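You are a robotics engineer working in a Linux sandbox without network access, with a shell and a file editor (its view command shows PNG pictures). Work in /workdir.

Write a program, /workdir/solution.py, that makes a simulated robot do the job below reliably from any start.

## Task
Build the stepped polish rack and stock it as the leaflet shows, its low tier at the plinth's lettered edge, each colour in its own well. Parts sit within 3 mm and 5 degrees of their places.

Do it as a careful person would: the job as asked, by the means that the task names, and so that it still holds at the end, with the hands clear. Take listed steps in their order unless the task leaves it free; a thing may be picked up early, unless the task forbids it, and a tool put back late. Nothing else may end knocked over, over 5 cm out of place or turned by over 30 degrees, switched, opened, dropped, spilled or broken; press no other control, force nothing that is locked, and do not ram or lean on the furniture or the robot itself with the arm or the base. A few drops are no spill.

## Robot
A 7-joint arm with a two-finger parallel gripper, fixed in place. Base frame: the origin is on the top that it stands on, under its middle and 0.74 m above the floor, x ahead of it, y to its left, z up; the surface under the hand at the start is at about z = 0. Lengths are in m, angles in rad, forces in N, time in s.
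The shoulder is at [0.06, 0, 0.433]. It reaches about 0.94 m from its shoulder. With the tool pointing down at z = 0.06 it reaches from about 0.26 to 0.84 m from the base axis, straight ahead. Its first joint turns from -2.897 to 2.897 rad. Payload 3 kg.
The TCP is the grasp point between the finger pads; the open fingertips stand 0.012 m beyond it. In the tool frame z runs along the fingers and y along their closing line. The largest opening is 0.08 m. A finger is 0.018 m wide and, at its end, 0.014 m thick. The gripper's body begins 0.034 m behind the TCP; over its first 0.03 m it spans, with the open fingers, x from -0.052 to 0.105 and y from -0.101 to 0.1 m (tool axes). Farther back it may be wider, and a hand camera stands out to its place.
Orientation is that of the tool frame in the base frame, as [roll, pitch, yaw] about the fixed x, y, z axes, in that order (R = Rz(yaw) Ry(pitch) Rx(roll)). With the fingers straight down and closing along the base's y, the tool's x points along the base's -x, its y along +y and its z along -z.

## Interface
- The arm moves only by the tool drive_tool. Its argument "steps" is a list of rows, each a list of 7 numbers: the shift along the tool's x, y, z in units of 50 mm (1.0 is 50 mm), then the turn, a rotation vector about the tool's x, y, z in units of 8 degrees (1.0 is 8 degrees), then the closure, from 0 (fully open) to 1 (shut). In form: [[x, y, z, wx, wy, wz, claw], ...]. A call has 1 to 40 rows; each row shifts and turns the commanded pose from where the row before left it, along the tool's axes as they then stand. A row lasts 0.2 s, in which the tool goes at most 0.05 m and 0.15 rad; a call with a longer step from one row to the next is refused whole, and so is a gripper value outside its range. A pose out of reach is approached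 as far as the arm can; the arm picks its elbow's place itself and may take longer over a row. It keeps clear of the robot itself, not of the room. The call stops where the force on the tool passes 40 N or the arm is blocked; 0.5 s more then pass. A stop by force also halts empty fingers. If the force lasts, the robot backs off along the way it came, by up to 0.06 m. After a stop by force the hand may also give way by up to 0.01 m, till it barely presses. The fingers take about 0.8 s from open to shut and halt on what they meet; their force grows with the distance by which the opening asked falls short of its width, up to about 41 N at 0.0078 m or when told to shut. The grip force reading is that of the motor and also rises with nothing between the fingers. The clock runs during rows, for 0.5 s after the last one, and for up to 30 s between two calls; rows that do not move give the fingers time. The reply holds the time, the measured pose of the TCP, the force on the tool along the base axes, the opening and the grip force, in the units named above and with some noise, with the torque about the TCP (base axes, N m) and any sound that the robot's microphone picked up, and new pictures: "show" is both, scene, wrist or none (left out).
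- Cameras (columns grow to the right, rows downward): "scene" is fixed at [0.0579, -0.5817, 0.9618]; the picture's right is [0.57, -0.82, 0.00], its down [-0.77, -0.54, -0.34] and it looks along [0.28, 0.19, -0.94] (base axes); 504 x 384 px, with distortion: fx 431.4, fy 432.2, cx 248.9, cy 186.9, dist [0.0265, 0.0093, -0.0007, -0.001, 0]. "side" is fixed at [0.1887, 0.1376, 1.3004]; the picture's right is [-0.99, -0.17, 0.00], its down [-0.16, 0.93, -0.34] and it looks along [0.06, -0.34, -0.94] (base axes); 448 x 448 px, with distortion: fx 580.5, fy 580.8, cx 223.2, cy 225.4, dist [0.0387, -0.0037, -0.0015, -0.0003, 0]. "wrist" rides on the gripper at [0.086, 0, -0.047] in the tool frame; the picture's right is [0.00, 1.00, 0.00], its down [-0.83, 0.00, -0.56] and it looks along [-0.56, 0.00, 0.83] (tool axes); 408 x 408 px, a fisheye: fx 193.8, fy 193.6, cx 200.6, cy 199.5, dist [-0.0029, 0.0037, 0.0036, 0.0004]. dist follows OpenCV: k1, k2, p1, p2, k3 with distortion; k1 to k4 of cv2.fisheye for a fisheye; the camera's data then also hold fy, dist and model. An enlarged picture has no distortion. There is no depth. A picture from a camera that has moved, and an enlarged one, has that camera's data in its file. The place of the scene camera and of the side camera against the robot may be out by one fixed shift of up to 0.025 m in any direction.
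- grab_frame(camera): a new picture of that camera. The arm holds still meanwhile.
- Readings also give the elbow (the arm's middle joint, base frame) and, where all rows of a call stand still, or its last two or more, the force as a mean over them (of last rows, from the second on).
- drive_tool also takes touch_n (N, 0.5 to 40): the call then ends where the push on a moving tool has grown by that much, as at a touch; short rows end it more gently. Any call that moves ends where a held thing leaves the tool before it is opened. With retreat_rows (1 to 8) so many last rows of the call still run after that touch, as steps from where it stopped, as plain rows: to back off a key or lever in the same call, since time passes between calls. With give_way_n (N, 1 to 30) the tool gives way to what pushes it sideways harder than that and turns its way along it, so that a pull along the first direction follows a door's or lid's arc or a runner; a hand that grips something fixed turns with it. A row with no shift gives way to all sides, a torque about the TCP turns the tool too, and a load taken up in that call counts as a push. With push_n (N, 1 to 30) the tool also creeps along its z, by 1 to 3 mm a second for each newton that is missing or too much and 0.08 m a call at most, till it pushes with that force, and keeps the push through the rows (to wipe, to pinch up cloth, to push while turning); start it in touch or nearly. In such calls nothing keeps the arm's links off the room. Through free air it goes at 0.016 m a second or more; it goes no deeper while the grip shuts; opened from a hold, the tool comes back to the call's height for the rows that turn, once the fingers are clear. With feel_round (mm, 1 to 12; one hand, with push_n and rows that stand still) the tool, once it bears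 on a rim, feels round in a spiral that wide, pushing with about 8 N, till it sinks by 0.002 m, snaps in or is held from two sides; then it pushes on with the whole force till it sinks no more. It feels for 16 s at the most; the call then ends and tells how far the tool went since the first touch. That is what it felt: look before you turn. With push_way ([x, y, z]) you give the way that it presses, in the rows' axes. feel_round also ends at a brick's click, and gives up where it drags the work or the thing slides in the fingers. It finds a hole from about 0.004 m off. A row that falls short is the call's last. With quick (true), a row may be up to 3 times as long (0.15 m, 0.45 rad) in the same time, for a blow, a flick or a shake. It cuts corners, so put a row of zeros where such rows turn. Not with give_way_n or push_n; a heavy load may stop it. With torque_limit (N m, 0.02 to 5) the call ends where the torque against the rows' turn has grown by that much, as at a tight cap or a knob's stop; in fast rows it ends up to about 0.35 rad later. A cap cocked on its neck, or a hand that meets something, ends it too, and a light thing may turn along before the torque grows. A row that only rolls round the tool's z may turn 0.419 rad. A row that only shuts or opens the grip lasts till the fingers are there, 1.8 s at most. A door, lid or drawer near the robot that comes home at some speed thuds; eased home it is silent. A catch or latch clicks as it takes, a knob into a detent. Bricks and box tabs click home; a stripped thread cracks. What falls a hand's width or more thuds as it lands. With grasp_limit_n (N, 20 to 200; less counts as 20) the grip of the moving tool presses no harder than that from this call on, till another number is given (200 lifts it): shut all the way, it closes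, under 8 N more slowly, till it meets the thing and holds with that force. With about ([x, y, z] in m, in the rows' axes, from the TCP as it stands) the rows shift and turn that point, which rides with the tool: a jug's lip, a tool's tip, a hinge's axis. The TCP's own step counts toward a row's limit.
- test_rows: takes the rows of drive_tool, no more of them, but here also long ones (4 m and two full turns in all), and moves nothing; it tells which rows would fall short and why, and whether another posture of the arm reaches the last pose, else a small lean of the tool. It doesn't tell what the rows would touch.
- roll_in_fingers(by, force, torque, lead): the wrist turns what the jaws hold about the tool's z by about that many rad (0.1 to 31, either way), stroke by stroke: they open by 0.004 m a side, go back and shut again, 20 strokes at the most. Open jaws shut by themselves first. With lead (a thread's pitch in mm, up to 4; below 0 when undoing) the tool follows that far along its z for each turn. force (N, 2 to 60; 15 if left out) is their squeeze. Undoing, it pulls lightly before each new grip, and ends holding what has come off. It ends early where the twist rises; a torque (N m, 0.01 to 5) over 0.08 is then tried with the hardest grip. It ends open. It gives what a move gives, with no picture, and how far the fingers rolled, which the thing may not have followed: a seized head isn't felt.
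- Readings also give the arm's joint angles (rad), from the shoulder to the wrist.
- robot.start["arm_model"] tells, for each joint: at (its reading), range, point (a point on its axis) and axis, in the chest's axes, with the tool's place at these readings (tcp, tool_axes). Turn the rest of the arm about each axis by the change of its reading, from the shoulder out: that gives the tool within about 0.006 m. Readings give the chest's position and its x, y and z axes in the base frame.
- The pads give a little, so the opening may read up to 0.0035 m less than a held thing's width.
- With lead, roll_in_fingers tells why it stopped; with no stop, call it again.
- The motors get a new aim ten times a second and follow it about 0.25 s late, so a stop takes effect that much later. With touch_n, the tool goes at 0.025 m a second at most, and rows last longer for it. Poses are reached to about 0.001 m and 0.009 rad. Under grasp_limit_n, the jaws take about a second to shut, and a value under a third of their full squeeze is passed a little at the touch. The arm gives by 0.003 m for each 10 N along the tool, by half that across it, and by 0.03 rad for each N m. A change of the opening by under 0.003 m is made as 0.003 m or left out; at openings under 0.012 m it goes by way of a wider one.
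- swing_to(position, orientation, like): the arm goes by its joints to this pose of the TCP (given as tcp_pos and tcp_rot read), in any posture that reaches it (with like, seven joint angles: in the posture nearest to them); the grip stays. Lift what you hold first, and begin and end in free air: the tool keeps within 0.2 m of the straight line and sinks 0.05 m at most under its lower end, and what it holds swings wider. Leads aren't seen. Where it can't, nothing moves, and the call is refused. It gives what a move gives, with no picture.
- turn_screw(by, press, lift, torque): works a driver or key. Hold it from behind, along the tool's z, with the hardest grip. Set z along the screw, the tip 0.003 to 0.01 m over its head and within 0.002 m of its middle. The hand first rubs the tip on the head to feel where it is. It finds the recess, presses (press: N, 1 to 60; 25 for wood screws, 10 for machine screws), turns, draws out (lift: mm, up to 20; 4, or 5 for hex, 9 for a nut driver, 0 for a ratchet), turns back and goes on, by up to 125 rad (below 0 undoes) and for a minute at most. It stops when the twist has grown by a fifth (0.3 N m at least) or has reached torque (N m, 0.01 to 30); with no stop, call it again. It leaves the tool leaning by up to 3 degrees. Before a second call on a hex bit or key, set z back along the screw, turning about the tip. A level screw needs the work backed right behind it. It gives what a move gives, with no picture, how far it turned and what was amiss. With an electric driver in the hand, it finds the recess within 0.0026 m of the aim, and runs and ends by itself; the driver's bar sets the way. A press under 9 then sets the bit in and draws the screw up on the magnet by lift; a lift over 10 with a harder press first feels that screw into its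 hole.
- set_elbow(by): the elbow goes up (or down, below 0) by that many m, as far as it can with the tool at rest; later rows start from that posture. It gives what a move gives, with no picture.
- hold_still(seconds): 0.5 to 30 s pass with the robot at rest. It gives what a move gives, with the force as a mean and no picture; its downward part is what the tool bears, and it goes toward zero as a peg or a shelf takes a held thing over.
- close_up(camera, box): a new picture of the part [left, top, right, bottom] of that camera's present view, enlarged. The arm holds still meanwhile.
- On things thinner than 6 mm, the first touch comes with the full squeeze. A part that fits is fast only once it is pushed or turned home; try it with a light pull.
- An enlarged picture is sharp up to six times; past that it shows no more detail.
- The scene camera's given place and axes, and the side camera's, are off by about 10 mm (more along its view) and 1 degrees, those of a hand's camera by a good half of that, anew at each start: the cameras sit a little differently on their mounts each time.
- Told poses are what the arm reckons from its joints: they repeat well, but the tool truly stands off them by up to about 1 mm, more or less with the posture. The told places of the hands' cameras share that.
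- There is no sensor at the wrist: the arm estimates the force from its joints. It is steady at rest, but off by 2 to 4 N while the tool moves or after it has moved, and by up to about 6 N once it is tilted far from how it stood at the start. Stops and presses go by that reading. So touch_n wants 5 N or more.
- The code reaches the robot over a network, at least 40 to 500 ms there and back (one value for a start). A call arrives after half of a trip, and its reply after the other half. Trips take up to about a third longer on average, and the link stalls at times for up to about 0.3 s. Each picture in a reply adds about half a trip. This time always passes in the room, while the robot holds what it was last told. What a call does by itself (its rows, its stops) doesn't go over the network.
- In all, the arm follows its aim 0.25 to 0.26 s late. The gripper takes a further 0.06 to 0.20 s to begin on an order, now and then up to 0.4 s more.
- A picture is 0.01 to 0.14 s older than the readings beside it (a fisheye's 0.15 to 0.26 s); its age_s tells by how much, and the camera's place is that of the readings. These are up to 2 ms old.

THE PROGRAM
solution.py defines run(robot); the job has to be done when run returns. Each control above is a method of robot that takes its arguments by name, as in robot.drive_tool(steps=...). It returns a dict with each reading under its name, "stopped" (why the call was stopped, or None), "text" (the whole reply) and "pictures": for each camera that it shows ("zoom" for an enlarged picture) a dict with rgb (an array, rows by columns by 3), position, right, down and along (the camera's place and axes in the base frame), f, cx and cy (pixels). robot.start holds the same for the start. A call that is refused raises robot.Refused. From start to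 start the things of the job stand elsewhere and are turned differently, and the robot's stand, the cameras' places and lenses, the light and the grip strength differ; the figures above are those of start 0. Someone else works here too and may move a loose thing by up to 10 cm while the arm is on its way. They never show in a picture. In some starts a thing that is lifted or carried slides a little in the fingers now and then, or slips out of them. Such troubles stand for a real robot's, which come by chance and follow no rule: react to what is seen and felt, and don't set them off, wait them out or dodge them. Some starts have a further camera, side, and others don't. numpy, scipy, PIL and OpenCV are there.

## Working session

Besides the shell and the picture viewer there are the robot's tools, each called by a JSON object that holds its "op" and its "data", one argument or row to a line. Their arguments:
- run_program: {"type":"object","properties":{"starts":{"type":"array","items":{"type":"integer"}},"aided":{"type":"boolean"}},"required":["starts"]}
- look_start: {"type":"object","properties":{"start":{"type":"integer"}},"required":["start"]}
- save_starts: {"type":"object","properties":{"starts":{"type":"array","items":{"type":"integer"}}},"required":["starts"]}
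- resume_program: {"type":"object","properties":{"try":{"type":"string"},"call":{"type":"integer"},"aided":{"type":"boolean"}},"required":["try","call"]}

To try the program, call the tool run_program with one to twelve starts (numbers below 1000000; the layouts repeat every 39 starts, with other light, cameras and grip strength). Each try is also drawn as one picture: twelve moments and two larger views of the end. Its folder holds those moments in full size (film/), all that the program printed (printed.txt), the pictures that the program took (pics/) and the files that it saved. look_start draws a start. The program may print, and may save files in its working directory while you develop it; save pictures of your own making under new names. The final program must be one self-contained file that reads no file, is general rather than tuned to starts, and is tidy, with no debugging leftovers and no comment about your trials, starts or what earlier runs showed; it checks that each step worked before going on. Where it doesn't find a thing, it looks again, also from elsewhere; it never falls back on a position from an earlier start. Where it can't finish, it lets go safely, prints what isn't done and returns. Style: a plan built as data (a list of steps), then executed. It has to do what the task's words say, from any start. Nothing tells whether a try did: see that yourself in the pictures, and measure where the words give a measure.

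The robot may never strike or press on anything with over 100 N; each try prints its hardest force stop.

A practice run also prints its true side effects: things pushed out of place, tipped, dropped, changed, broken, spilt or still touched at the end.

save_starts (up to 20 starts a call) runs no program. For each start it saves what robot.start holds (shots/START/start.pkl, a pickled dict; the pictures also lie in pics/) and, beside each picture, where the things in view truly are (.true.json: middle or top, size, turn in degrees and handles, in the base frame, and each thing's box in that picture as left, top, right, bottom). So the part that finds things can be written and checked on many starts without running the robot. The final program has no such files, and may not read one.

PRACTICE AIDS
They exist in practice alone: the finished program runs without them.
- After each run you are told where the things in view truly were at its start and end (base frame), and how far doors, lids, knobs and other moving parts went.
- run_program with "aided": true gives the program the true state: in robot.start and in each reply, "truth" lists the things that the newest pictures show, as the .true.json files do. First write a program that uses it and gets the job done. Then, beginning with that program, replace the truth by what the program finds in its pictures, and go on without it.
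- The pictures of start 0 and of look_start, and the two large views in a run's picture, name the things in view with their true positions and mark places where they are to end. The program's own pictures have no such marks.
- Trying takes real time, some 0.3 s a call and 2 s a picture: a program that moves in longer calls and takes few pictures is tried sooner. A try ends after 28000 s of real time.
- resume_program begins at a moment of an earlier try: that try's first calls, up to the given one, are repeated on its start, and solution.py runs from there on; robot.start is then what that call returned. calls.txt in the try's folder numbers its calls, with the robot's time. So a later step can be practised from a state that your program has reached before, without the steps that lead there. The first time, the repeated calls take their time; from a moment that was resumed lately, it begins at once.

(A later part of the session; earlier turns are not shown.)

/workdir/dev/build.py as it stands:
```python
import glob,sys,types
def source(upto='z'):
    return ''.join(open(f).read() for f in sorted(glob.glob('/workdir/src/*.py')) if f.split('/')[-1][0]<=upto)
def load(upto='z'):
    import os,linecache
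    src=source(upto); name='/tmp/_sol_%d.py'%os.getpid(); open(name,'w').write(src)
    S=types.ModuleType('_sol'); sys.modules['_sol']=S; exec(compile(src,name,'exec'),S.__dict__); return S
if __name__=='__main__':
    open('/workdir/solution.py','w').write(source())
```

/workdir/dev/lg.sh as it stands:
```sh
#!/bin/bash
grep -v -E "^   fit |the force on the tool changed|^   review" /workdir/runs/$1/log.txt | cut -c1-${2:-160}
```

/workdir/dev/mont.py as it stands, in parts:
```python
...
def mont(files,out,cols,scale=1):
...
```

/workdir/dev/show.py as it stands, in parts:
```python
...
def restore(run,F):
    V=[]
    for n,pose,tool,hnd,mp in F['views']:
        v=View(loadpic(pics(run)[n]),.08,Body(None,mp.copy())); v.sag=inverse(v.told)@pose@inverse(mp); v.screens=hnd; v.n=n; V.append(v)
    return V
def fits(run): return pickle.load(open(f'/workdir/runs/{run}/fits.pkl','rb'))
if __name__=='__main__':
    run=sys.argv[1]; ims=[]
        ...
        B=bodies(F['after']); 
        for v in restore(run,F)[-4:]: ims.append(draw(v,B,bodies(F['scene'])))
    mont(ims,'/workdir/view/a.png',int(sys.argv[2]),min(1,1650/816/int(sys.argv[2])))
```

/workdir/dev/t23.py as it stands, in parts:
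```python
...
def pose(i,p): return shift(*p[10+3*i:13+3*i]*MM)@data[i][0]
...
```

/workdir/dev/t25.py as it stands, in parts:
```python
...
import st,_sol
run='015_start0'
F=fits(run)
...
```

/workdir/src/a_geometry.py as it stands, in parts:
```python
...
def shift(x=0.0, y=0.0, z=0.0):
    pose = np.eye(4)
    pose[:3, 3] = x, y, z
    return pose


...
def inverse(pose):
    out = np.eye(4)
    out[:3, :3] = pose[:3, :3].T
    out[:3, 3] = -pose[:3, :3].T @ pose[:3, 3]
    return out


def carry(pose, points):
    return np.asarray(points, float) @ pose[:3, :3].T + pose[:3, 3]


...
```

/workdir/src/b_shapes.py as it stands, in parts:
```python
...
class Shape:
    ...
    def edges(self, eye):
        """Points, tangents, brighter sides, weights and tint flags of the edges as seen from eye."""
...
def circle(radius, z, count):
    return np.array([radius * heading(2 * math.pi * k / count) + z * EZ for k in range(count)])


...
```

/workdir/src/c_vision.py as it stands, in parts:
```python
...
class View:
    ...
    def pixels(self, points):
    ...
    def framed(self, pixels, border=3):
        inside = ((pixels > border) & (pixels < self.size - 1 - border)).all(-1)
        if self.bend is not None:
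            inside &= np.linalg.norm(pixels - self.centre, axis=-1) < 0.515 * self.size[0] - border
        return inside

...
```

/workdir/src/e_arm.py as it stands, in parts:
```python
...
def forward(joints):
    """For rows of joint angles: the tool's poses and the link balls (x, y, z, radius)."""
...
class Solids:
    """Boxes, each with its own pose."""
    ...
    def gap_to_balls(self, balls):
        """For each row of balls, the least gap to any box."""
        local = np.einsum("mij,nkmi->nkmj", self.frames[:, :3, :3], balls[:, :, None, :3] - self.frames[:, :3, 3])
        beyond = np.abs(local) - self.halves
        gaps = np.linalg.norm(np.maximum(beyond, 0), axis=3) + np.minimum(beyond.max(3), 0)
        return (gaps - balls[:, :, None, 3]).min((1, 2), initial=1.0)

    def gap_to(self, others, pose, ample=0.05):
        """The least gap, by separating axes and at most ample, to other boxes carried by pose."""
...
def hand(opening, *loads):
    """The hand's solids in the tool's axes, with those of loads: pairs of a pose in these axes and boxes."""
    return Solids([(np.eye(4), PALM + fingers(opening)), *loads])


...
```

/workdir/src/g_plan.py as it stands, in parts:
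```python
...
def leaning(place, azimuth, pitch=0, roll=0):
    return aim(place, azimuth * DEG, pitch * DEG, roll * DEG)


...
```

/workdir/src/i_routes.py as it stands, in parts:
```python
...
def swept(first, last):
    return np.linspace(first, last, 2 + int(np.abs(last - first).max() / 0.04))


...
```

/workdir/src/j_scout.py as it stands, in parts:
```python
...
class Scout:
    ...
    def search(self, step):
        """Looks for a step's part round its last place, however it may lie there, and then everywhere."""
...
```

```bash
cd /workdir; dev/lg.sh 016_start10 150 | grep -v -E "rack share 0.[6-9]|took w" | head -170
```

```text
STEP left side #0 t=0
   #7 swing ended off by [-0.14  0.    0.13 -0.    0.01  0.   -0.  ]
lettering {-1: 1.1045006600754002, 1: 8.005020950166069} 0.9559228650137741 missing []
  take #21 t=76 side  [110.88 458.13  66.13] w 10 tool z [-0. -0. -1.] at [ 0. 34. 88.] cost 1.6 0.7 [ 1.95  0.34 -0.46  2.56  0.5   0.31  1.86]
   confirm [-0.4  -0.02  0.25] 0.83 
   grip slid [ 0.08 -0.   -0.46 -0.05  0.58 -2.21] w 9.9 sup 0.76
   lowered: short -0.2 [-0.3, -0.5, 0.3]
   seated? left side [-0.48  0.58  0.05  4.32 -6.59 -1.9 ] 0.88 161
STEP right side #46 t=136
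  take #46 t=136 side  [147.36 491.99  66.02] w 10 tool z [-0.   -0.17 -0.98] at [ 0. 34. 88.] cost 0.3 0.3 [ 1.4   0.36 -0.02  2.47  0.62  0.25  1.61
   confirm [-0.26 -0.09  0.13] 0.88 
   grip slid [-0.04  0.   -0.77 -0.04 -2.44 -0.66] w 9.9 sup 0.76
   lowered: short 0.1 [0.7, 0.0, -1.0]
   seated? right side [  0.32   0.45   0.37   2.3  -10.04  -8.36] 0.89 148
STEP low tier #71 t=168
  take #71 t=168 tier  [ 71.48 420.93  16.31] w 67 tool z [-0.   -0.14 -0.99] at [ 0.    5.67 19.38] cost 0.3 3.1 [1.41 0.5  0.11 2.5  0.18 0.25 0.58]
   confirm [-0.65  0.24 -0.22] 0.99 
   grip slid [ 0.07 -0.   -0.28 -3.56 -0.29 -1.1 ] w 63.9 sup 0.79
   rack share 0.51
   lowered: short -0.3 [-0.1, -1.3, -1.1]
   seated? low tier [ 0.28  0.16  0.31  2.09 -2.47  2.25] 0.88 373
STEP middle tier #100 t=205
  take #100 t=205 tier  [-36.67 321.08  16.35] w 47 tool z [ 0.21 -0.   -0.98] at [-15.45   0.    14.61] cost 1.8 0.5 [ 1.52  0.46  0.25  2.63 -0.75  
   confirm [-0.99 -0.18 -0.36] 0.98 
   #110 drive_tool t=220 F=[0.7, 1.9, -0.9] w=0.053 stopped in row 7: the force on the tool passed its limit at 40 N (the readings are from after the 
   grip slid [ 0.86 -0.01 -1.71 -2.38 -4.15 -1.99] w 46.9 sup 0.91
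   lowered: short 0.3 [0.8, 0.3, -1.3]
   seated? middle tier [-0.43 -0.07  0.39  1.34 -0.67 -4.6 ] 0.98 358
STEP top tier #129 t=244
  take #129 t=244 tier  [ 17.3  370.94  16.15] w 47 tool z [ 0. -0. -1.] at [ 0.  0. 13.] cost 0.3 0.3 [ 1.66  0.48 -0.02  2.7  -0.2  -0.04 -0.47]
   #131 swing ended off by [-0.02  0.    0.01 -0.01 -0.06  0.01  0.05]
   confirm [-0.89  0.3  -0.15] 0.99 
   grip slid [ 0.35  0.    0.16 -4.89  1.27  1.75] w 46.9 sup 0.95
   lowered: short -0.0 [-0.9, 1.1, -0.5]
   seated? top tier [0.72 0.35 0.28 6.04 1.05 1.78] 0.89 358
STEP rail of the low tier #155 t=276
  take #155 t=276 rail  [456.59  65.78  27.01] w 5 tool z [ 0. -0. -1.] at [ 0.  0. 42.] cost 0.4 3.8 [ 0.12  0.4   0.02  2.66 -0.09  0.09 -2.19]
   confirm [-0.04 -0.86 -0.37] 0.80 
   #170 swing ended off by [-0.12 -0.    0.11  0.    0.02 -0.01 -0.01]
   grip slid [ 1.67 -0.01 -1.82 -2.03  7.86 -2.5 ] w 4.4 sup 0.97
   lowered: short 2.9 [1.6, 1.7, -0.3]
   seated? rail of the low tier [ -0.63   0.09  -0.43  -1.33   7.14 -39.72] 0.38 137
PRINT rail of the low tier: the part does not sit right
STEP rail of the low tier #185 t=316
   #193 swing ended off by [-0.1  -0.    0.11  0.    0.02  0.   -0.02]
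   seated? rail of the low tier [-0.65  0.17 -0.63 60.78  4.67 -0.78] 0.94 430
STEP rail of the middle tier #195 t=333
  take #195 t=333 rail  [479.79  92.01  27.02] w 5 tool z [ 0.21 -0.   -0.98] at [-15.83   0.    38.41] cost 0.9 0.7 [0.16 0.46 0.03 2.44 0.4  0.4  0.
   confirm [-0.53 -0.56 -1.41] 0.93 
   grip slid [  2.5   -0.34 -10.67 -29.65 -96.33 -12.26] w 4.4 sup 0.81
   lowered: short -5.7 [0.1, 1.8, -0.4]
   seated? rail of the middle tier [ -0.26  -0.39  -1.54   4.2  -15.48  -2.2 ] 0.77 135
STEP rail of the top tier #221 t=368
  take #221 t=368 rail  [501.64 117.52  26.42] w 5 tool z [ 0. -0. -1.] at [-45.   0.  42.] cost 3.0 0.3 [ 0.17  0.44  0.12  2.55 -0.32  0.16 -1.82]
   confirm [-0.44  0.2  -1.01] 0.73 
   grip slid [ -0.24   0.01   0.14 -41.94   4.15  -2.74] w 4.4 sup 0.92
   lowered: short -0.8 [0.5, 0.3, 0.3]
   seated? rail of the top tier [-0.08  0.03 -1.62 25.05 -8.46  3.41] 0.77 157
STEP red bottle #247 t=400
  take #247 t=400 bottle red [342.22 -65.97  42.22] w 15 tool z [ 0.26 -0.   -0.97] at [ 0.  0. 57.] cost 0.3 0.8 [-0.19  0.22 -0.03  2.85  0.07  0.33
   confirm [-0.46  1.15  0.01] 0.82 0.76
   grip slid [-0.68 -0.    0.34  1.65  9.36 -0.01] w 14.6 sup 0.92
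   rack share 0.56
   lowered: short 0.5 [0.4, 0.5, -1.3]
   seated? red bottle [  0.2   -0.2    0.6    2.63 -15.65  -0.41] 0.62 108
STEP orange bottle #272 t=433
  take #272 t=433 bottle orange [468.89 -21.45  42.34] w 15 tool z [ 0.26 -0.   -0.97] at [ 0.  0. 57.] cost 0.2 2.1 [-0.05  0.38 -0.01  2.49  0.11  0
   confirm [-0.85  0.44  0.05] 0.78 0.52
   grip slid [-0.93  0.    0.46 -1.52  6.87 -0.58] w 14.3 sup 0.96
   rack share 0.54
   lowered: short 0.9 [-2.3, -0.4, 1.8]
   seated? orange bottle [-0.05  0.26  0.82 10.79 -1.71  0.94] 0.70 108
STEP yellow bottle #297 t=468
  take #297 t=468 bottle yellow [354.28 -10.57  42.37] w 15 tool z [-0.17 -0.   -0.98] at [ 0.  0. 57.] cost 0.5 2.3 [ 0.09  0.22 -0.09  2.89  0.09  0
   confirm [-1.    1.02  0.  ] 0.78 0.73
   #308 swing_to REFUSED it found no way there; nothing moved from [0.136, -0.016, -0.171, 2.936, -0.023, 0.396, -3.163] to [1.522, -0.101, -0.701, 2.
   #309 swing ended off by [-0.14  0.01  0.15 -0.    0.03  0.01 -0.02]
   #309 swing_to REFUSED it found no way there; nothing moved from [0.686, -0.052, -0.288, 2.866, 1.421, 0.077, -2.976] to [1.522, -0.101, -0.701, 2.8
   #310 swing ended off by [-0.16 -0.    0.17  0.02 -0.07  0.02  0.09]
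   #311 swing ended off by [ 0.04 -0.01 -0.02  0.   -0.05 -0.    0.06]
   grip slid [-0.77 -0.    0.58  1.57  5.3   0.5 ] w 14.3 sup 0.91
   lowered: short 0.2 [-1.6, 1.5, -0.2]
   seated? yellow bottle [ 0.32 -0.12 -0.31 -9.1  -8.85 -1.58] 0.73 108
STEP green bottle #323 t=509
  take #323 t=509 bottle green [430.15 -65.53  42.43] w 15 tool z [-0.17 -0.   -0.98] at [ 0.  0. 57.] cost 0.6 0.3 [-0.03  0.32 -0.12  2.65  0.03  0.
   confirm [-1.13  1.19 -0.23] 0.80 0.79
   grip slid [-0.83  0.    0.16 -3.5   3.97  0.56] w 14.3 sup 0.83
   lowered: short -0.1 [1.0, 0.0, -0.7]
   seated? green bottle [-1.17 -0.87 -0.07 -5.47  7.68 -0.02] 0.58 88
STEP teal bottle #347 t=542
  take #347 t=542 bottle teal [ 280.91 -130.98   34.05] w 15 tool z [ 0.26 -0.   -0.97] at [ 0.  0. 57.] cost 0.5 0.9 [-0.42  0.22 -0.08  2.94  0.09  
   confirm [0.71 1.57 0.34] 0.83 0.78
   grip slid [-0.09  0.    0.08 -4.84  1.95 -3.33] w 14.6 sup 0.97
   lowered: short -0.2 [-1.8, 0.9, 0.5]
   seated? teal bottle [-0.54 -0.95  0.32 -8.04  3.94  2.42] 0.78 108
STEP blue bottle #370 t=576
  take #370 t=576 bottle blue [418.95  22.15  42.45] w 15 tool z [-0.17 -0.   -0.98] at [ 0.  0. 57.] cost 0.4 0.8 [ 0.1   0.3  -0.03  2.7   0.06  0.3
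   confirm [-1.13  0.55 -0.45] 0.78 0.85
   grip slid [-0.02  0.   -0.35  0.03  0.96 -0.14] w 14.3 sup 0.80
   lowered: short -0.5 [0.0, -0.1, -0.9]
   seated? blue bottle [  0.31  -0.53   0.   -11.11  -4.89   0.22] 0.55 92
STEP purple bottle #394 t=611
  take #394 t=611 bottle purple [392.18 -35.74  42.29] w 15 tool z [ 0. -0. -1.] at [ 0.  0. 57.] cost 0.3 0.4 [-0.28  0.28  0.03  2.85 -0.53  0.02 -3
   confirm [-1.05  0.68 -0.16] 0.82 0.87
   grip slid [-0.92 -0.    0.65  2.15  9.32  0.1 ] w 14.6 sup 0.84
   lowered: short 0.3 [0.4, 0.0, 0.0]
   seated? purple bottle [ 0.03  0.49  0.21  1.15 -8.61  0.46] 0.64 108
STEP pink bottle #418 t=643
  take #418 t=643 bottle pink [384.43 -91.11  42.21] w 15 tool z [ 0. -0. -1.] at [ 0.  0. 57.] cost 0.3 0.5 [-0.3   0.27  0.    2.86 -0.08  0.   -3.3
   confirm [-0.84  2.06  0.27] 0.83 0.74
   grip slid [-0.77  0.   -0.08 -1.84  7.74 -0.95] w 14.3 sup 0.92
   lowered: short 0.3 [0.7, -0.3, -0.4]
   seated? pink bottle [-0.14 -1.05  0.37 -4.91 -4.77 -0.53] 0.74 108
STEP black bottle #442 t=676
  take #442 t=676 bottle black [359.89  75.94  42.36] w 15 tool z [ 0. -0. -1.] at [ 0.  0. 57.] cost 0.3 0.3 [ 0.25  0.25  0.    2.94  0.01 -0.05 -1.
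   confirm [ 0.17  0.65 -0.12] 0.77 0.63
   grip slid [-0.27  0.    0.22  0.06  4.91 -0.46] w 14.3 sup 0.74
   rack share 0.59
   lowered: short 0.1 [0.9, 0.1, -0.3]
   seated? black bottle [-0.47 -0.38 -0.66 -7.22  6.05  1.89] 0.68 107
   seated? rail of the low tier [  0.12  -0.67  -3.82  18.64 -18.06  -2.05] 0.92 433
   seated? rail of the middle tier [ -0.43  -0.97  -1.79 -40.62  -3.09  -1.04] 0.96 528
   seated? rail of the top tier [  0.44  -0.82  -0.52 -21.76  -7.34  -7.87] 0.96 300
   seated? red bottle [  0.71   1.27  -0.11  -0.01 -20.61 -12.72] 0.66 342
   seated? orange bottle [ 0.18  1.85 -0.14  4.55 -4.37  1.32] 0.77 430
   seated? yellow bottle [  0.4    1.69   0.12  10.8  -14.88  -4.21] 0.77 354
   seated? green bottle [-0.79  0.01 -0.7  -7.22  1.55  4.79] 0.79 326
   seated? teal bottle [-0.47 -0.34 -0.15 -2.47 -4.59  3.12] 0.72 316
   seated? blue bottle [-0.01  0.75 -0.53 -4.16 -4.65  1.68] 0.77 332
   seated? purple bottle [  0.52   0.11  -0.19  -9.22 -19.68  -1.29] 0.77 264
   seated? pink bottle [0. 0. 0. 0. 0. 0.] 0.00 0
   seated? black bottle [-0.94  0.63 -0.27  4.78 29.69  3.68] 0.73 154
STEP rail of the low tier #476 t=717
   seated? rail of the low tier [ 0.53 -0.56 -0.87 36.6  -7.59 -1.01] 0.85 413
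STEP pink bottle #489 t=735
   #496 drive_tool t=749 F=[-2.2, -1.1, 4.3] w=0.0252 stopped in row 2: the force on the tool passed its limit at 40 N (the readings are from after th
PRINT pink bottle: the hand was held up (stopped in row 2: the force on the tool passed its limit at 40 N (the readings are from after the stop); the 
STEP pink bottle #497 t=751
   #504 drive_tool t=764 F=[-0.4, -1.2, 5.0] w=0.0252 stopped in row 2: the force on the tool passed its limit at 40 N (the readings are from after th
PRINT pink bottle: the hand was held up (stopped in row 2: the force on the tool passed its limit at 40 N (the readings are from after the stop); the 
STEP pink bottle #505 t=766
   #512 drive_tool t=779 F=[-0.6, 1.3, 1.4] w=0.0255 stopped in row 2: the force on the tool passed its limit at 42 N (the readings are from after the
PRINT pink bottle: the hand was held up (stopped in row 2: the force on the tool passed its limit at 42 N (the readings are from after the stop); the 
STEP pink bottle #513 t=781
   #520 drive_tool t=794 F=[0.5, 1.5, 1.8] w=0.0252 stopped in row 2: the force on the tool passed its limit at 40 N (the readings are from after the 
PRINT pink bottle: the hand was held up (stopped in row 2: the force on the tool passed its limit at 40 N (the readings are from after the stop); the 
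STEP pink bottle #521 t=796
   #528 drive_tool t=809 F=[0.8, -1.1, 5.8] w=0.0252 stopped in row 2: the force on the tool passed its limit at 40 N (the readings are from after the
PRINT pink bottle: the hand was held up (stopped in row 2: the force on the tool passed its limit at 40 N (the readings are from after the stop); the 
STEP pink bottle #529 t=811
   #536 drive_tool t=824 F=[0.0, 1.0, 2.6] w=0.0252 stopped in row 2: the force on the tool passed its limit at 40 N (the readings are from after the 
PRINT pink bottle: the hand was held up (stopped in row 2: the force on the tool passed its limit at 40 N (the readings are from after the stop); the 
STEP pink bottle #537 t=826
   #544 drive_tool t=839 F=[0.5, -0.2, 3.5] w=0.0252 stopped in row 2: the force on the tool passed its limit at 40 N (the readings are from after the
PRINT pink bottle: the hand was held up (stopped in row 2: the force on the tool passed its limit at 40 N (the readings are from after the stop); the 
STEP pink bottle #545 t=841
   #552 drive_tool t=854 F=[-0.3, 0.6, 4.1] w=0.0252 stopped in row 2: the force on the tool passed its limit at 40 N (the readings are from after the
PRINT pink bottle: the hand was held up (stopped in row 2: the force on the tool passed its limit at 40 N (the readings are from after the stop); the 
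STEP pink bottle #553 t=856
   #560 drive_tool t=869 F=[-1.1, -0.9, 3.9] w=0.0252 stopped in row 2: the force on the tool passed its limit at 40 N (the readings are from after th
PRINT pink bottle: the hand was held up (stopped in row 2: the force on the tool passed its limit at 40 N (the readings are from after the stop); the 
STEP pink bottle #561 t=871
   #568 drive_tool t=884 F=[-0.9, -0.3, 1.6] w=0.0252 stopped in row 2: the force on the tool passed its limit at 40 N (the readings are from after th
PRINT pink bottle: the hand was held up (stopped in row 2: the force on the tool passed its limit at 40 N (the readings are from after the stop); the 
STEP pink bottle #569 t=886
   #576 drive_tool t=899 F=[0.1, -0.6, 5.3] w=0.0252 stopped in row 2: the force on the tool passed its limit at 40 N (the readings are from after the
PRINT pink bottle: the hand was held up (stopped in row 2: the force on the tool passed its limit at 40 N (the readings are from after the stop); the 
STEP pink bottle #577 t=901
   #583 swing ended off by [ 0.06 -0.   -0.06  0.   -0.02  0.    0.01]
   #584 drive_tool t=914 F=[1.4, 0.4, 1.9] w=0.0255 stopped in row 2: the force on the tool passed its limit at 45 N (the readings are from after the 
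```

```bash
cd /workdir; dev/lg.sh 016_start29 170 | grep -v -E "rack share 0.[6-9]|took w" | awk '/STEP rail of the top/{c++} c<4' | cut -c1-170 | tail -n +1 | grep -v -E "^   (confirm|lowered: short -?[01]\.)" | awk '/STEP (red|orange|yellow|green|blue|purple|pink|black)/{skip=1} /STEP (teal|rail)/{skip=0} !skip' | head -90
```

```text
STEP left side #0 t=0
   #10 swing ended off by [ 0.2 -0.  -0.2  0.   0.  -0.  -0. ]
lettering {-1: 7.151957861398563, 1: 0.9915316058328388} 0.9637860082304527 missing []
  take #20 t=94 side  [392.5  154.64  66.2 ] w 10 tool z [-0. -0. -1.] at [ 0. 34. 88.] cost 1.0 1.5 [ 0.66  0.17 -0.24  2.84  0.27  0.15  1.71]
   #35 swing_to REFUSED it found no way there; nothing moved from [0.688, -0.117, 0.12, 2.754, 0.513, 0.415, 1.593] to [-0.728, 0.117, 0.825, 2.7, 1.929, -0.259, 1.616]
   #36 swing ended off by [ 0.15 -0.   -0.15 -0.    0.01  0.01 -0.01]
   #37 swing ended off by [ 0.06 -0.   -0.06 -0.01  0.02  0.   -0.03]
   grip slid [  1.71  -0.    -2.29   0.02 -23.83  -0.27] w 9.6 sup 0.88
   seated? left side [-0.83 -0.08 -0.11  5.33 10.08  4.38] 0.65 161
STEP right side #50 t=163
  take #50 t=163 side  [441.94 155.61  66.17] w 10 tool z [-0. -0. -1.] at [ 0. 34. 88.] cost 0.5 0.4 [ 0.52  0.24 -0.17  2.7   0.18  0.21  1.73]
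   #63 swing ended off by [-0.07  0.    0.05  0.   -0.04 -0.    0.03]
   grip slid [  1.67   0.    -1.33  -0.05 -22.37   0.36] w 9.6 sup 0.86
   seated? right side [ 0.64 -0.07  0.12  3.4  -7.43 -8.45] 0.72 192
STEP low tier #75 t=200
  take #75 t=200 tier  [338.18 152.92  17.22] w 47 tool z [ 0. -0. -1.] at [ 0.  0. 13.] cost 1.8 0.5 [ 0.5   0.45  0.01  2.86  0.03 -0.17 -1.1 ]
   #78 swing ended off by [ 0.    0.    0.03 -0.    0.11 -0.   -0.07]
   #90 swing ended off by [ 0.07  0.01 -0.05 -0.    0.05  0.   -0.04]
   grip slid [-0.51  0.    0.01 -0.46 -0.73 -2.73] w 46.7 sup 0.95
   seated? low tier [ 0.21 -0.07  0.35  0.5   0.11  0.01] 0.94 358
STEP middle tier #103 t=239
  take #103 t=239 tier  [265.07 151.72  17.4 ] w 47 tool z [ 0.  0. -1.] at [-0. -0. 13.] cost 2.3 0.4 [ 1.01  0.48 -0.08  2.69  2.16  0.04  0.34]
   grip slid [-0.11  0.    0.12 -0.94  4.57 -0.92] w 46.7 sup 0.97
   seated? middle tier [-0.04 -0.11  0.16  1.4  -0.09 -2.36] 0.96 358
STEP top tier #130 t=281
  take #130 t=281 tier  [191.43 150.29  17.06] w 67 tool z [ 0.   -0.14 -0.99] at [-0.    5.67 19.38] cost 3.5 4.4 [ 0.08  0.48  0.23  2.84 -1.95  0.07 -0.9 ]
   #142 swing_to REFUSED it found no way there; nothing moved from [0.072, 0.485, 0.248, 2.834, -1.951, 0.084, -0.899] to [0.779, 0.123, -0.629, 2.844, -1.208, -0.15, -0.
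   grip slid [ 0.26 -0.   -0.85 -3.97  4.92  0.85] w 63.7 sup 0.73
   seated? top tier [ 0.1   0.97 -0.1  -3.07  1.11 -3.57] 0.81 373
STEP rail of the low tier #160 t=326
  take #160 t=326 rail  [ 377.9  -380.85   26.21] w 5 tool z [ 0. -0. -1.] at [ 0.  0. 42.] cost 0.7 2.9 [-0.7   0.53 -0.14  2.35  0.26  0.27  0.52]
   grip slid [ 1.56  0.02 -1.56 13.37 -1.63 -0.47] w 4.2 sup 0.80
   lowered: short 4.4 [0.9, -2.2, -1.4]
   seated? rail of the low tier [-0.5  -0.53 -0.72 -8.95 11.13  2.16] 0.62 133
STEP rail of the middle tier #186 t=360
  take #186 t=360 rail  [ 415.79 -386.43   26.57] w 5 tool z [ 0. -0. -1.] at [ 0.  0. 42.] cost 0.4 0.3 [-0.85  0.57  0.02  2.26 -0.04  0.32 -2.39]
   #197 swing ended off by [ 0.09 -0.   -0.09 -0.   -0.01  0.    0.01]
   grip slid [  2.81   0.01  -2.22   6.52 -25.59  -0.41] w 4.2 sup 0.87
   lowered: short -2.2 [1.5, -1.7, -0.3]
   seated? rail of the middle tier [ -0.81  -0.37  -0.95 -14.14  11.47  -3.84] 0.71 144
STEP rail of the top tier #210 t=391
  take #210 t=391 rail  [ 450.58 -380.33   26.49] w 5 tool z [ 0. -0. -1.] at [-45.   0.  42.] cost 3.3 0.3 [-0.68  0.55 -0.02  2.3   0.04  0.3  -2.33]
   #221 swing ended off by [-0.05 -0.    0.06 -0.    0.02  0.01 -0.01]
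   grip slid [ 2.09 -0.    0.43 10.03  1.89  0.03] w 4.2 sup 0.79
   lowered: short 10.1 [0.3, 0.1, -0.8]
   grip slid [ 4.93 -0.01  0.61 10.63 19.18 -0.79] w 4.2 sup 0.70
   lowered: short 10.9 [0.0, 0.5, 0.8]
   grip slid [  5.31   0.07   0.76 -85.46  23.96  -1.03] w 4.2 sup 0.78
   lowered: short 10.4 [-1.6, -2.0, 0.3]
   grip slid [ 6.34 -0.    0.47  8.21 32.14 -0.03] w 4.2 sup 0.62
   lowered: short 10.4 [-1.0, -0.1, 0.6]
   grip slid [ 10.13   0.1    1.15 -86.37  50.68  -1.84] w 4.2 sup 0.76
   lowered: short 11.6 [0.6, -2.6, -0.4]
   grip slid [ 10.09   0.07   0.85 -82.52  39.37  -1.4 ] w 4.2 sup 0.76
   lowered: short 10.4 [0.8, -0.8, -0.7]
PRINT rail of the top tier: the part does not go in
STEP rail of the top tier #266 t=455
   grip slid [10.06 -0.03  1.02  8.36 30.15 -1.91] w 4.2 sup 0.79
STEP rail of the top tier #276 t=470
  take #276 t=470 rail  [ 379.66 -378.61   25.84] w 5 tool z [ 0.21 -0.   -0.98] at [-15.83   0.    38.41] cost 0.7 0.3 [-0.49  0.55 -0.3   2.48 -0.01 -0.01 -2.29]
   #278 swing ended off by [-0.03 -0.    0.   -0.   -0.11  0.    0.09]
   grip slid [  6.98   0.09  -9.05  10.43 -47.33  -1.26] w 4.2 sup 0.55
   seated? rail of the top tier [  1.71  -1.12   1.1  -10.05 -18.88  -7.51] 0.53 137
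STEP teal bottle #395 t=626
  take #395 t=626 bottle teal [ 110.2  -286.4    14.13] w 15 tool z [ 0.   -0.71 -0.71] at [-0.    2.35 54.12] cost 3.9 0.5 [-1.77  0.49  0.    2.75  1.83  0.8  -0.14]
   #398 swing ended off by [ 0.06  0.   -0.06 -0.    0.    0.02  0.01]
   #408 swing_to REFUSED it found no way there; nothing moved from [-1.684, 0.258, -0.07, 2.864, 1.719, 0.801, 0.031] to [-1.248, 0.53, 0.002, 2.039, 0.766, 1.138, -2.583
   grip slid [-0.92 -0.   -1.47 -0.99 73.01  0.92] w 14.1 sup 0.86
STEP teal bottle #418 t=663
  take #418 t=663 bottle teal [ 322.8  -445.72   41.91] w 15 tool z [ 0. -0. -1.] at [ 0.  0. 57.] cost 0.3 1.0 [-0.98  0.51 -0.05  2.3   0.08  0.33 -1.63]
   grip slid [ 0.27 -0.   -0.26 -2.68  0.71  0.89] w 14.4 sup 0.72
   seated? teal bottle [  1.11  -0.76  -0.8  -11.49 -21.6   -3.15] 0.65 106
```

```bash
cd /workdir; cat >> dev/show.py <<'E'
E
grep "fit fitted" runs/016_start29/log.txt | grep rail | cut -c1-100; grep "fit fitted" runs/016_start10/log.txt | grep rail | cut -c1-100; rm -f view/a.png; sed -i 's/for v in restore(run,F)\[-4:\]/for v in restore(run,F)[-int(os.environ.get("LAST",4)):]/' dev/show.py; python3 dev/show.py 016_start29 3 226:fitted 233:fitted 2>&1 | tail -1
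```

```text
   fit fitted #179: rail [  1.2  -0.3  -5.2 -13.4   2.1   0.4] 0.80 
   fit fitted #203: rail [ 0.5 -0.  -4.3 -6.5 20.7  0.4] 0.87 
   fit fitted #227: rail [ -3.5   0.1  -3.9 -10.1  11.   -0.1] 0.79 
   fit fitted #234: rail [  0.7  -0.1  -2.5 -10.7  52.8   0.2] 0.70 
   fit fitted #241: rail [-0.1  0.9 -2.4 85.3 46.2  5.4] 0.78 
   fit fitted #248: rail [-0.7 -0.8 -5.  -8.2 21.6 -0.3] 0.62 
   fit fitted #255: rail [-3.5  0.2 -3.1 86.  38.3  7.8] 0.76 
   fit fitted #262: rail [-1.3  0.3 -3.8 82.4 18.2  5.1] 0.76 
   fit fitted #272: rail [  0.8  -0.8  -1.8  -8.4 -20.8   1.7] 0.79 
   fit fitted #294: rail [ -4.6  -0.4  -5.  -10.7 121.    1.7] 0.55 
   fit fitted #177: rail [ 0.1 -0.1 -1.3  2.   8.3  2.5] 0.97 
   fit fitted #214: rail [-0.2 -0.3 -2.7 30.2 12.5 10.9] 0.81 
   fit fitted #240: rail [  0.3   1.1  -3.1  41.9 -20.9   3.2] 0.92 
IndexError: list index out of range
```

```bash
cd /workdir; head -12 runs/016_start29/calls.txt; ls runs/016_start29/pics | head; ls runs/016_start29/pics | wc -l;  grep -c -E "grab_frame|close_up" runs/016_start29/calls.txt; python3 dev/show.py 016_start29 3 227:fitted 241:fitted 294:fitted 2>&1 | tail -1
```

```text
1 2.2 s swing_to
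2 3.4 s hold_still
3 3.6 s grab_frame
4 16.7 s swing_to
5 18.0 s hold_still
6 18.2 s grab_frame
7 35.5 s swing_to
8 36.7 s hold_still
9 36.9 s grab_frame
10 58.4 s swing_to
11 59.7 s hold_still
12 60.0 s grab_frame
000_scene.json
000_scene.png
000_side.json
000_side.png
000_wrist.json
000_wrist.png
003_wrist.json
003_wrist.png
007_wrist.json
007_wrist.png
792
393
```

View /workdir/view/a.png

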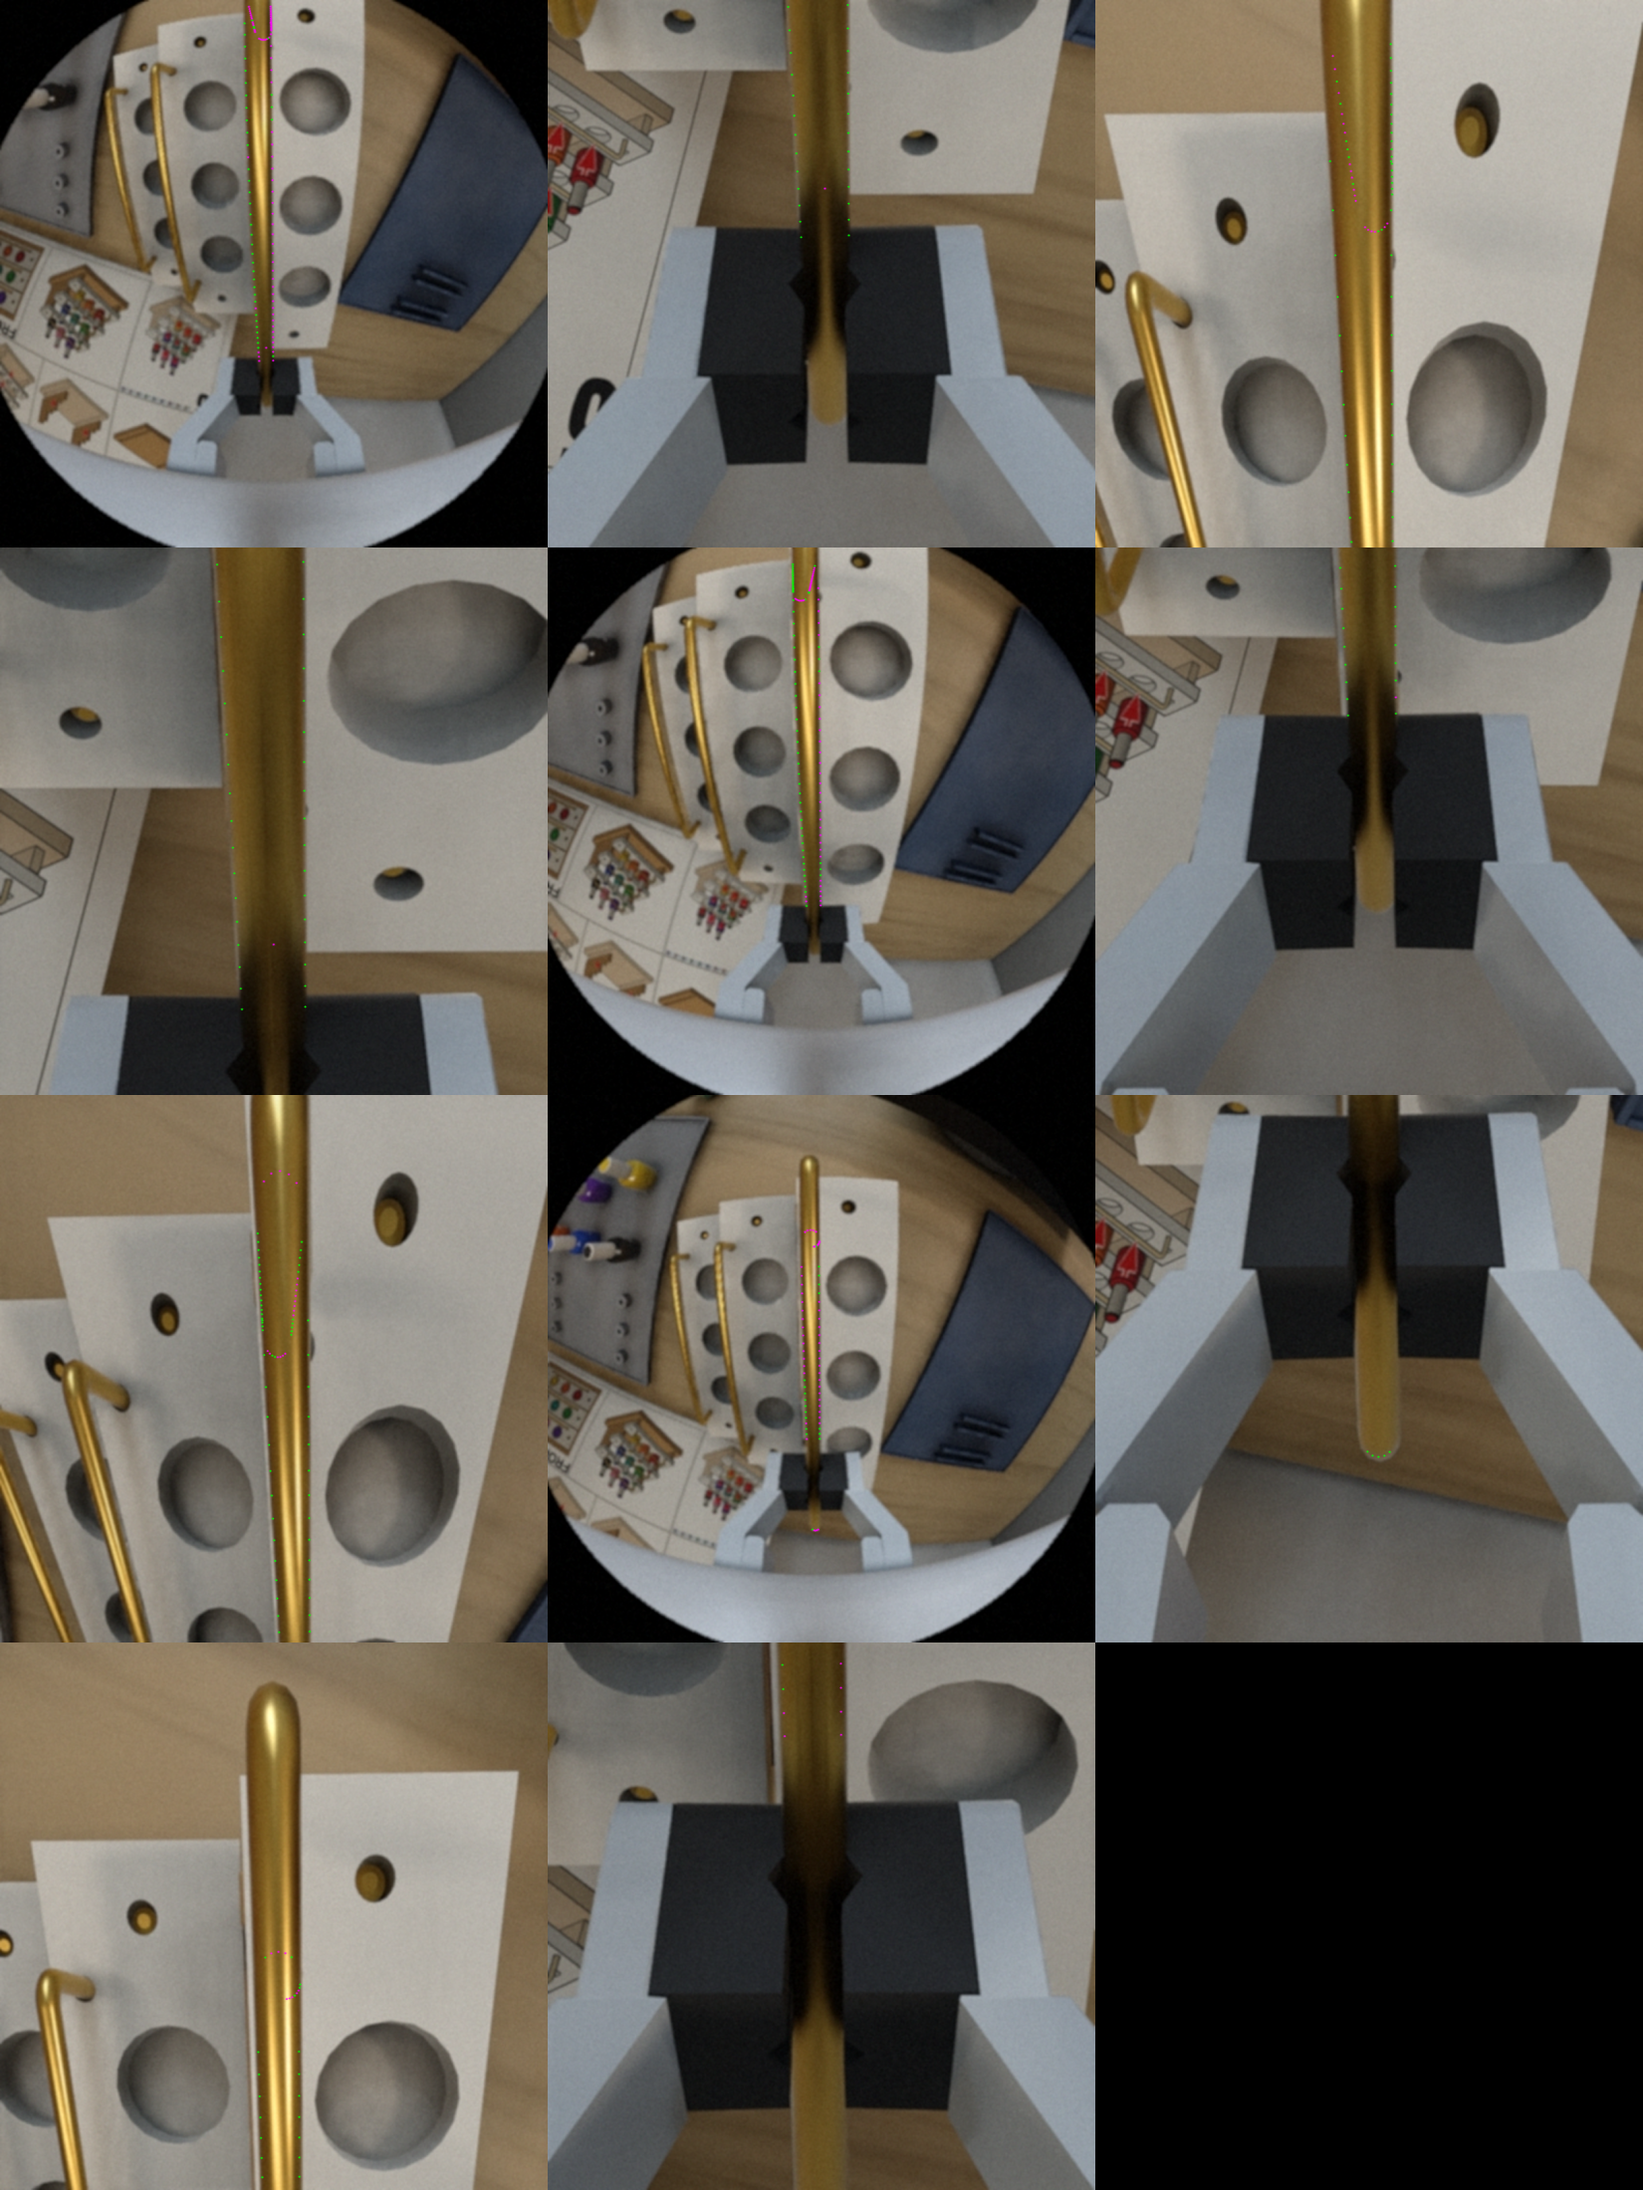

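```bash
cd /workdir; cat > dev/t26.py <<'E'
from show import *
ims=[]
def grasp(x,pitch,reach): return leaning((x*MM,0,BAR_HEIGHT),0,pitch)@shift(z=-reach*MM)
CASES=[('015_start0',24,grasp(0,0,7.5)),('015_start0',48,grasp(0,0,7.5)),('016_start29',179,grasp(0,0,7.5)),('016_start29',203,grasp(0,0,7.5)),('016_start29',294,grasp(-15,12,4)),('016_start10',177,grasp(0,0,7.5)),('016_start10',214,grasp(-15,12,4)),('016_start10',240,grasp(-45,0,7.5))]
def case(run,n):
    os.environ['FIRST']='225' if run[:3]=='015' else '0'
    F=[f for f in fits(run) if f['views'][-1][0]==n and f['who']=='fitted'][-1]; return restore(run,F)
if __name__=='__main__':
  for run,n,g in CASES:
    V=case(run,n); P=V[0].tool@inverse(g); row=[]
    for sign in (1,-1):
        p=carry(P,(sign*.069,0,BAR_HEIGHT-.001)); v=([w for w in V[1:] if w.framed(w.pixels(p),25)]+V[:1])[0]
        c=v.pixels(p); h=max(12,np.linalg.norm(v.pixels(p+.008*P[:3,1])-c)); k=100/h
        im=cv2.warpAffine(v.rgb,np.array([[k,0,100-k*c[0]],[0,k,100-k*c[1]]]),(200,200),flags=cv2.INTER_CUBIC)
        pts,_,_,w,_=RAIL.edges(carry(inverse(P),v.pose[:3,3])); pts=pts[(w>0)&(pts[:,2]>.0285)]
        for q in v.pixels(carry(P,pts)): cv2.circle(im,tuple(int(x) for x in ((q-c)*k+100)*16),16,(0,255,255),-1,cv2.LINE_AA,4)
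        row.append(im[:,:,::-1])
    ims.append(np.vstack(row))
  mont(ims,'/workdir/view/a.png',8,1)
E
rm -f view/a.png; cd dev; python3 t26.py
```

```text
(no output)
```

View /workdir/view/a.png

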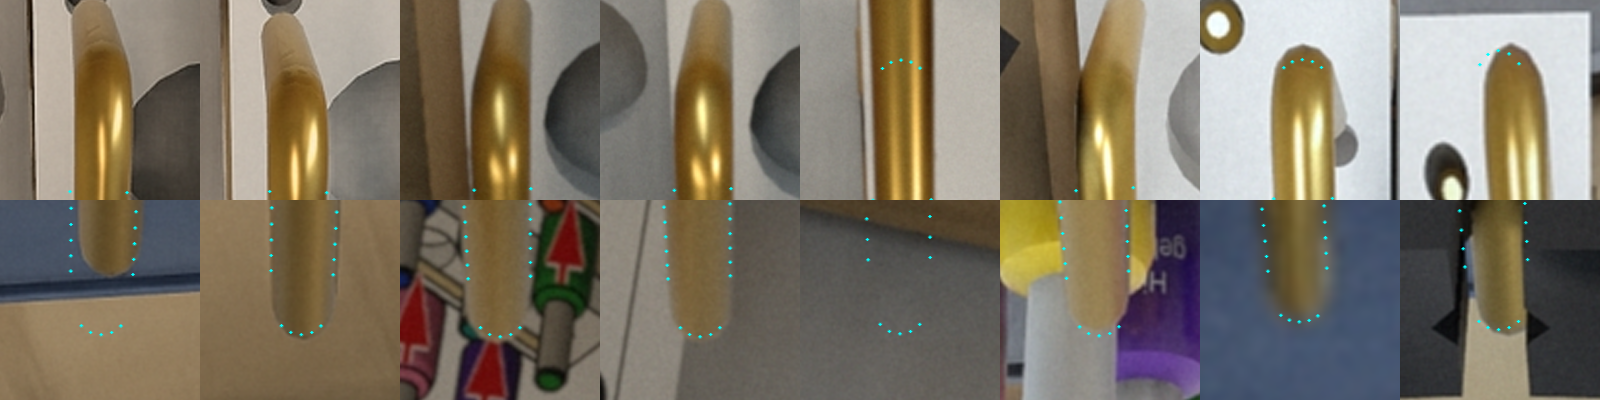

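```bash
cd /workdir; cat > dev/t27.py <<'E'
from lab import *
import re,ast
def selfgaps(q):
    poses,balls=forward(q); w=balls[:,WRIST_BALLS,None]
    tb=np.linalg.norm(w[...,:3]-BASE_BALLS[:,:3],axis=3)-w[...,3]-BASE_BALLS[:,3]
    base=np.tile(BASE_BALLS,(len(poses),1,1)); base[...,:3]=(BASE_BALLS[:,:3]-poses[:,None,:3,3])@poses[:,:3,:3]
    st=Solids([(np.eye(4),STAND)])
    return np.c_[PALM_SOLIDS.gap_to_balls(base),tb.min((1,2)),st.gap_to_balls(balls),[st.gap_to(hand(.08),p,.2) for p in poses]]*1000
seen=set()
for f in sorted(glob.glob('/workdir/runs/01[6-9]*/log.txt')):
    for l in open(f):
        m=re.search(r'REFUSED (.*?) from (\[.*?\]) to (\[.*?\])',l)
        if m:
            a,b=(np.array(ast.literal_eval(m[k])) for k in (2,3)); key=tuple(np.round(np.r_[b,a[4]],0))
            if key in seen: continue
            seen.add(key); q=swept(a,b); P=forward(q)[0][:,:3,3]; g=selfgaps(q)
            print(f[14:25],l.split()[0],'to',b,'gaps',g.min(0).round(),'end',g[-1].round(),'sink %.0f'%(1000*(min(P[0,2],P[-1,2])-P[:,2].min())),'dq %.1f'%np.abs(a-b).max(),'tcp',P[-1])
E
cd dev; python3 t27.py; sed -n '106,111p;492,500p' ../runs/016_start10/calls.txt; grep -E "#(110|496) drive" ../runs/016_start10/log.txt;  grep "take #100" ../runs/016_start10/log.txt
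```

```text
016_start10 #308 to [ 1.52 -0.1  -0.7   2.8   2.81 -0.25 -2.74] gaps [ 62.  48.  76. 100.] end [ 62.  48.  87. 105.] sink 0 dq 2.8 tcp [0.25 0.16 0.22]
016_start10 #309 to [ 1.52 -0.1  -0.7   2.8   2.81 -0.25 -2.74] gaps [ 62.  48.  76. 100.] end [ 62.  48.  87. 105.] sink 0 dq 1.4 tcp [0.25 0.16 0.22]
016_start29 #35 to [-0.73  0.12  0.82  2.7   1.93 -0.26  1.62] gaps [201. 132.  79. 178.] end [205. 132. 132. 200.] sink 0 dq 1.4 tcp [ 0.41 -0.08  0.22]
016_start29 #142 to [ 0.78  0.12 -0.63  2.84 -1.21 -0.15 -0.24] gaps [56. 31. 77. 30.] end [167.  37.  77. 171.] sink 0 dq 0.9 tcp [0.39 0.15 0.19]
016_start29 #408 to [-1.25  0.53  0.    2.04  0.77  1.14 -2.58] gaps [79. 85. 69. 43.] end [362. 306. 104. 200.] sink 0 dq 2.6 tcp [ 0.32 -0.45  0.19]
016_start6/ #11 to [ 0.54  0.12  0.12  3.01  2.32 -0.02 -1.31] gaps [18. 12. 83. 41.] end [18. 12. 83. 41.] sink 0 dq 1.6 tcp [0.21 0.04 0.15]
016_start6/ #12 to [ 0.54  0.12  0.12  3.01  2.32 -0.02 -1.31] gaps [18. 12. 83. 41.] end [18. 12. 83. 41.] sink 0 dq 0.8 tcp [0.21 0.04 0.15]
016_start6/ #37 to [ 0.77  0.26 -0.17  2.94  2.51  0.07 -1.56] gaps [13. 20. 78. 36.] end [13. 20. 78. 36.] sink 1 dq 2.5 tcp [0.21 0.04 0.12]
016_start6/ #38 to [ 0.77  0.26 -0.17  2.94  2.51  0.07 -1.56] gaps [13. 20. 78. 36.] end [13. 20. 78. 36.] sink 1 dq 1.3 tcp [0.21 0.04 0.12]
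016_start6/ #39 to [ 0.77  0.26 -0.17  2.94  2.51  0.07 -1.56] gaps [13. 20. 78. 36.] end [13. 20. 78. 36.] sink 1 dq 0.6 tcp [0.21 0.04 0.12]
106 215.8 s grab_frame
107 216.2 s close_up
108 216.5 s close_up
109 217.9 s drive_tool
110 220.2 s drive_tool
111 221.8 s drive_tool
492 742.3 s hold_still
493 742.6 s grab_frame
494 744.2 s drive_tool
495 747.9 s swing_to
496 749.2 s drive_tool
497 751.1 s drive_tool
498 755.2 s swing_to
499 756.2 s drive_tool
500 757.4 s hold_still
   #110 drive_tool t=220 F=[0.7, 1.9, -0.9] w=0.053 stopped in row 7: the force on the tool passed its limit at 40 N (the readings are from after the stop); the c []
   #496 drive_tool t=749 F=[-2.2, -1.1, 4.3] w=0.0252 stopped in row 2: the force on the tool passed its limit at 40 N (the readings are from after the stop); the c []
  take #100 t=205 tier  [-36.67 321.08  16.35] w 47 tool z [ 0.21 -0.   -0.98] at [-15.45   0.    14.61] cost 1.8 0.5 [ 1.52  0.46  0.25  2.63 -0.75  0.33  0.18]
```

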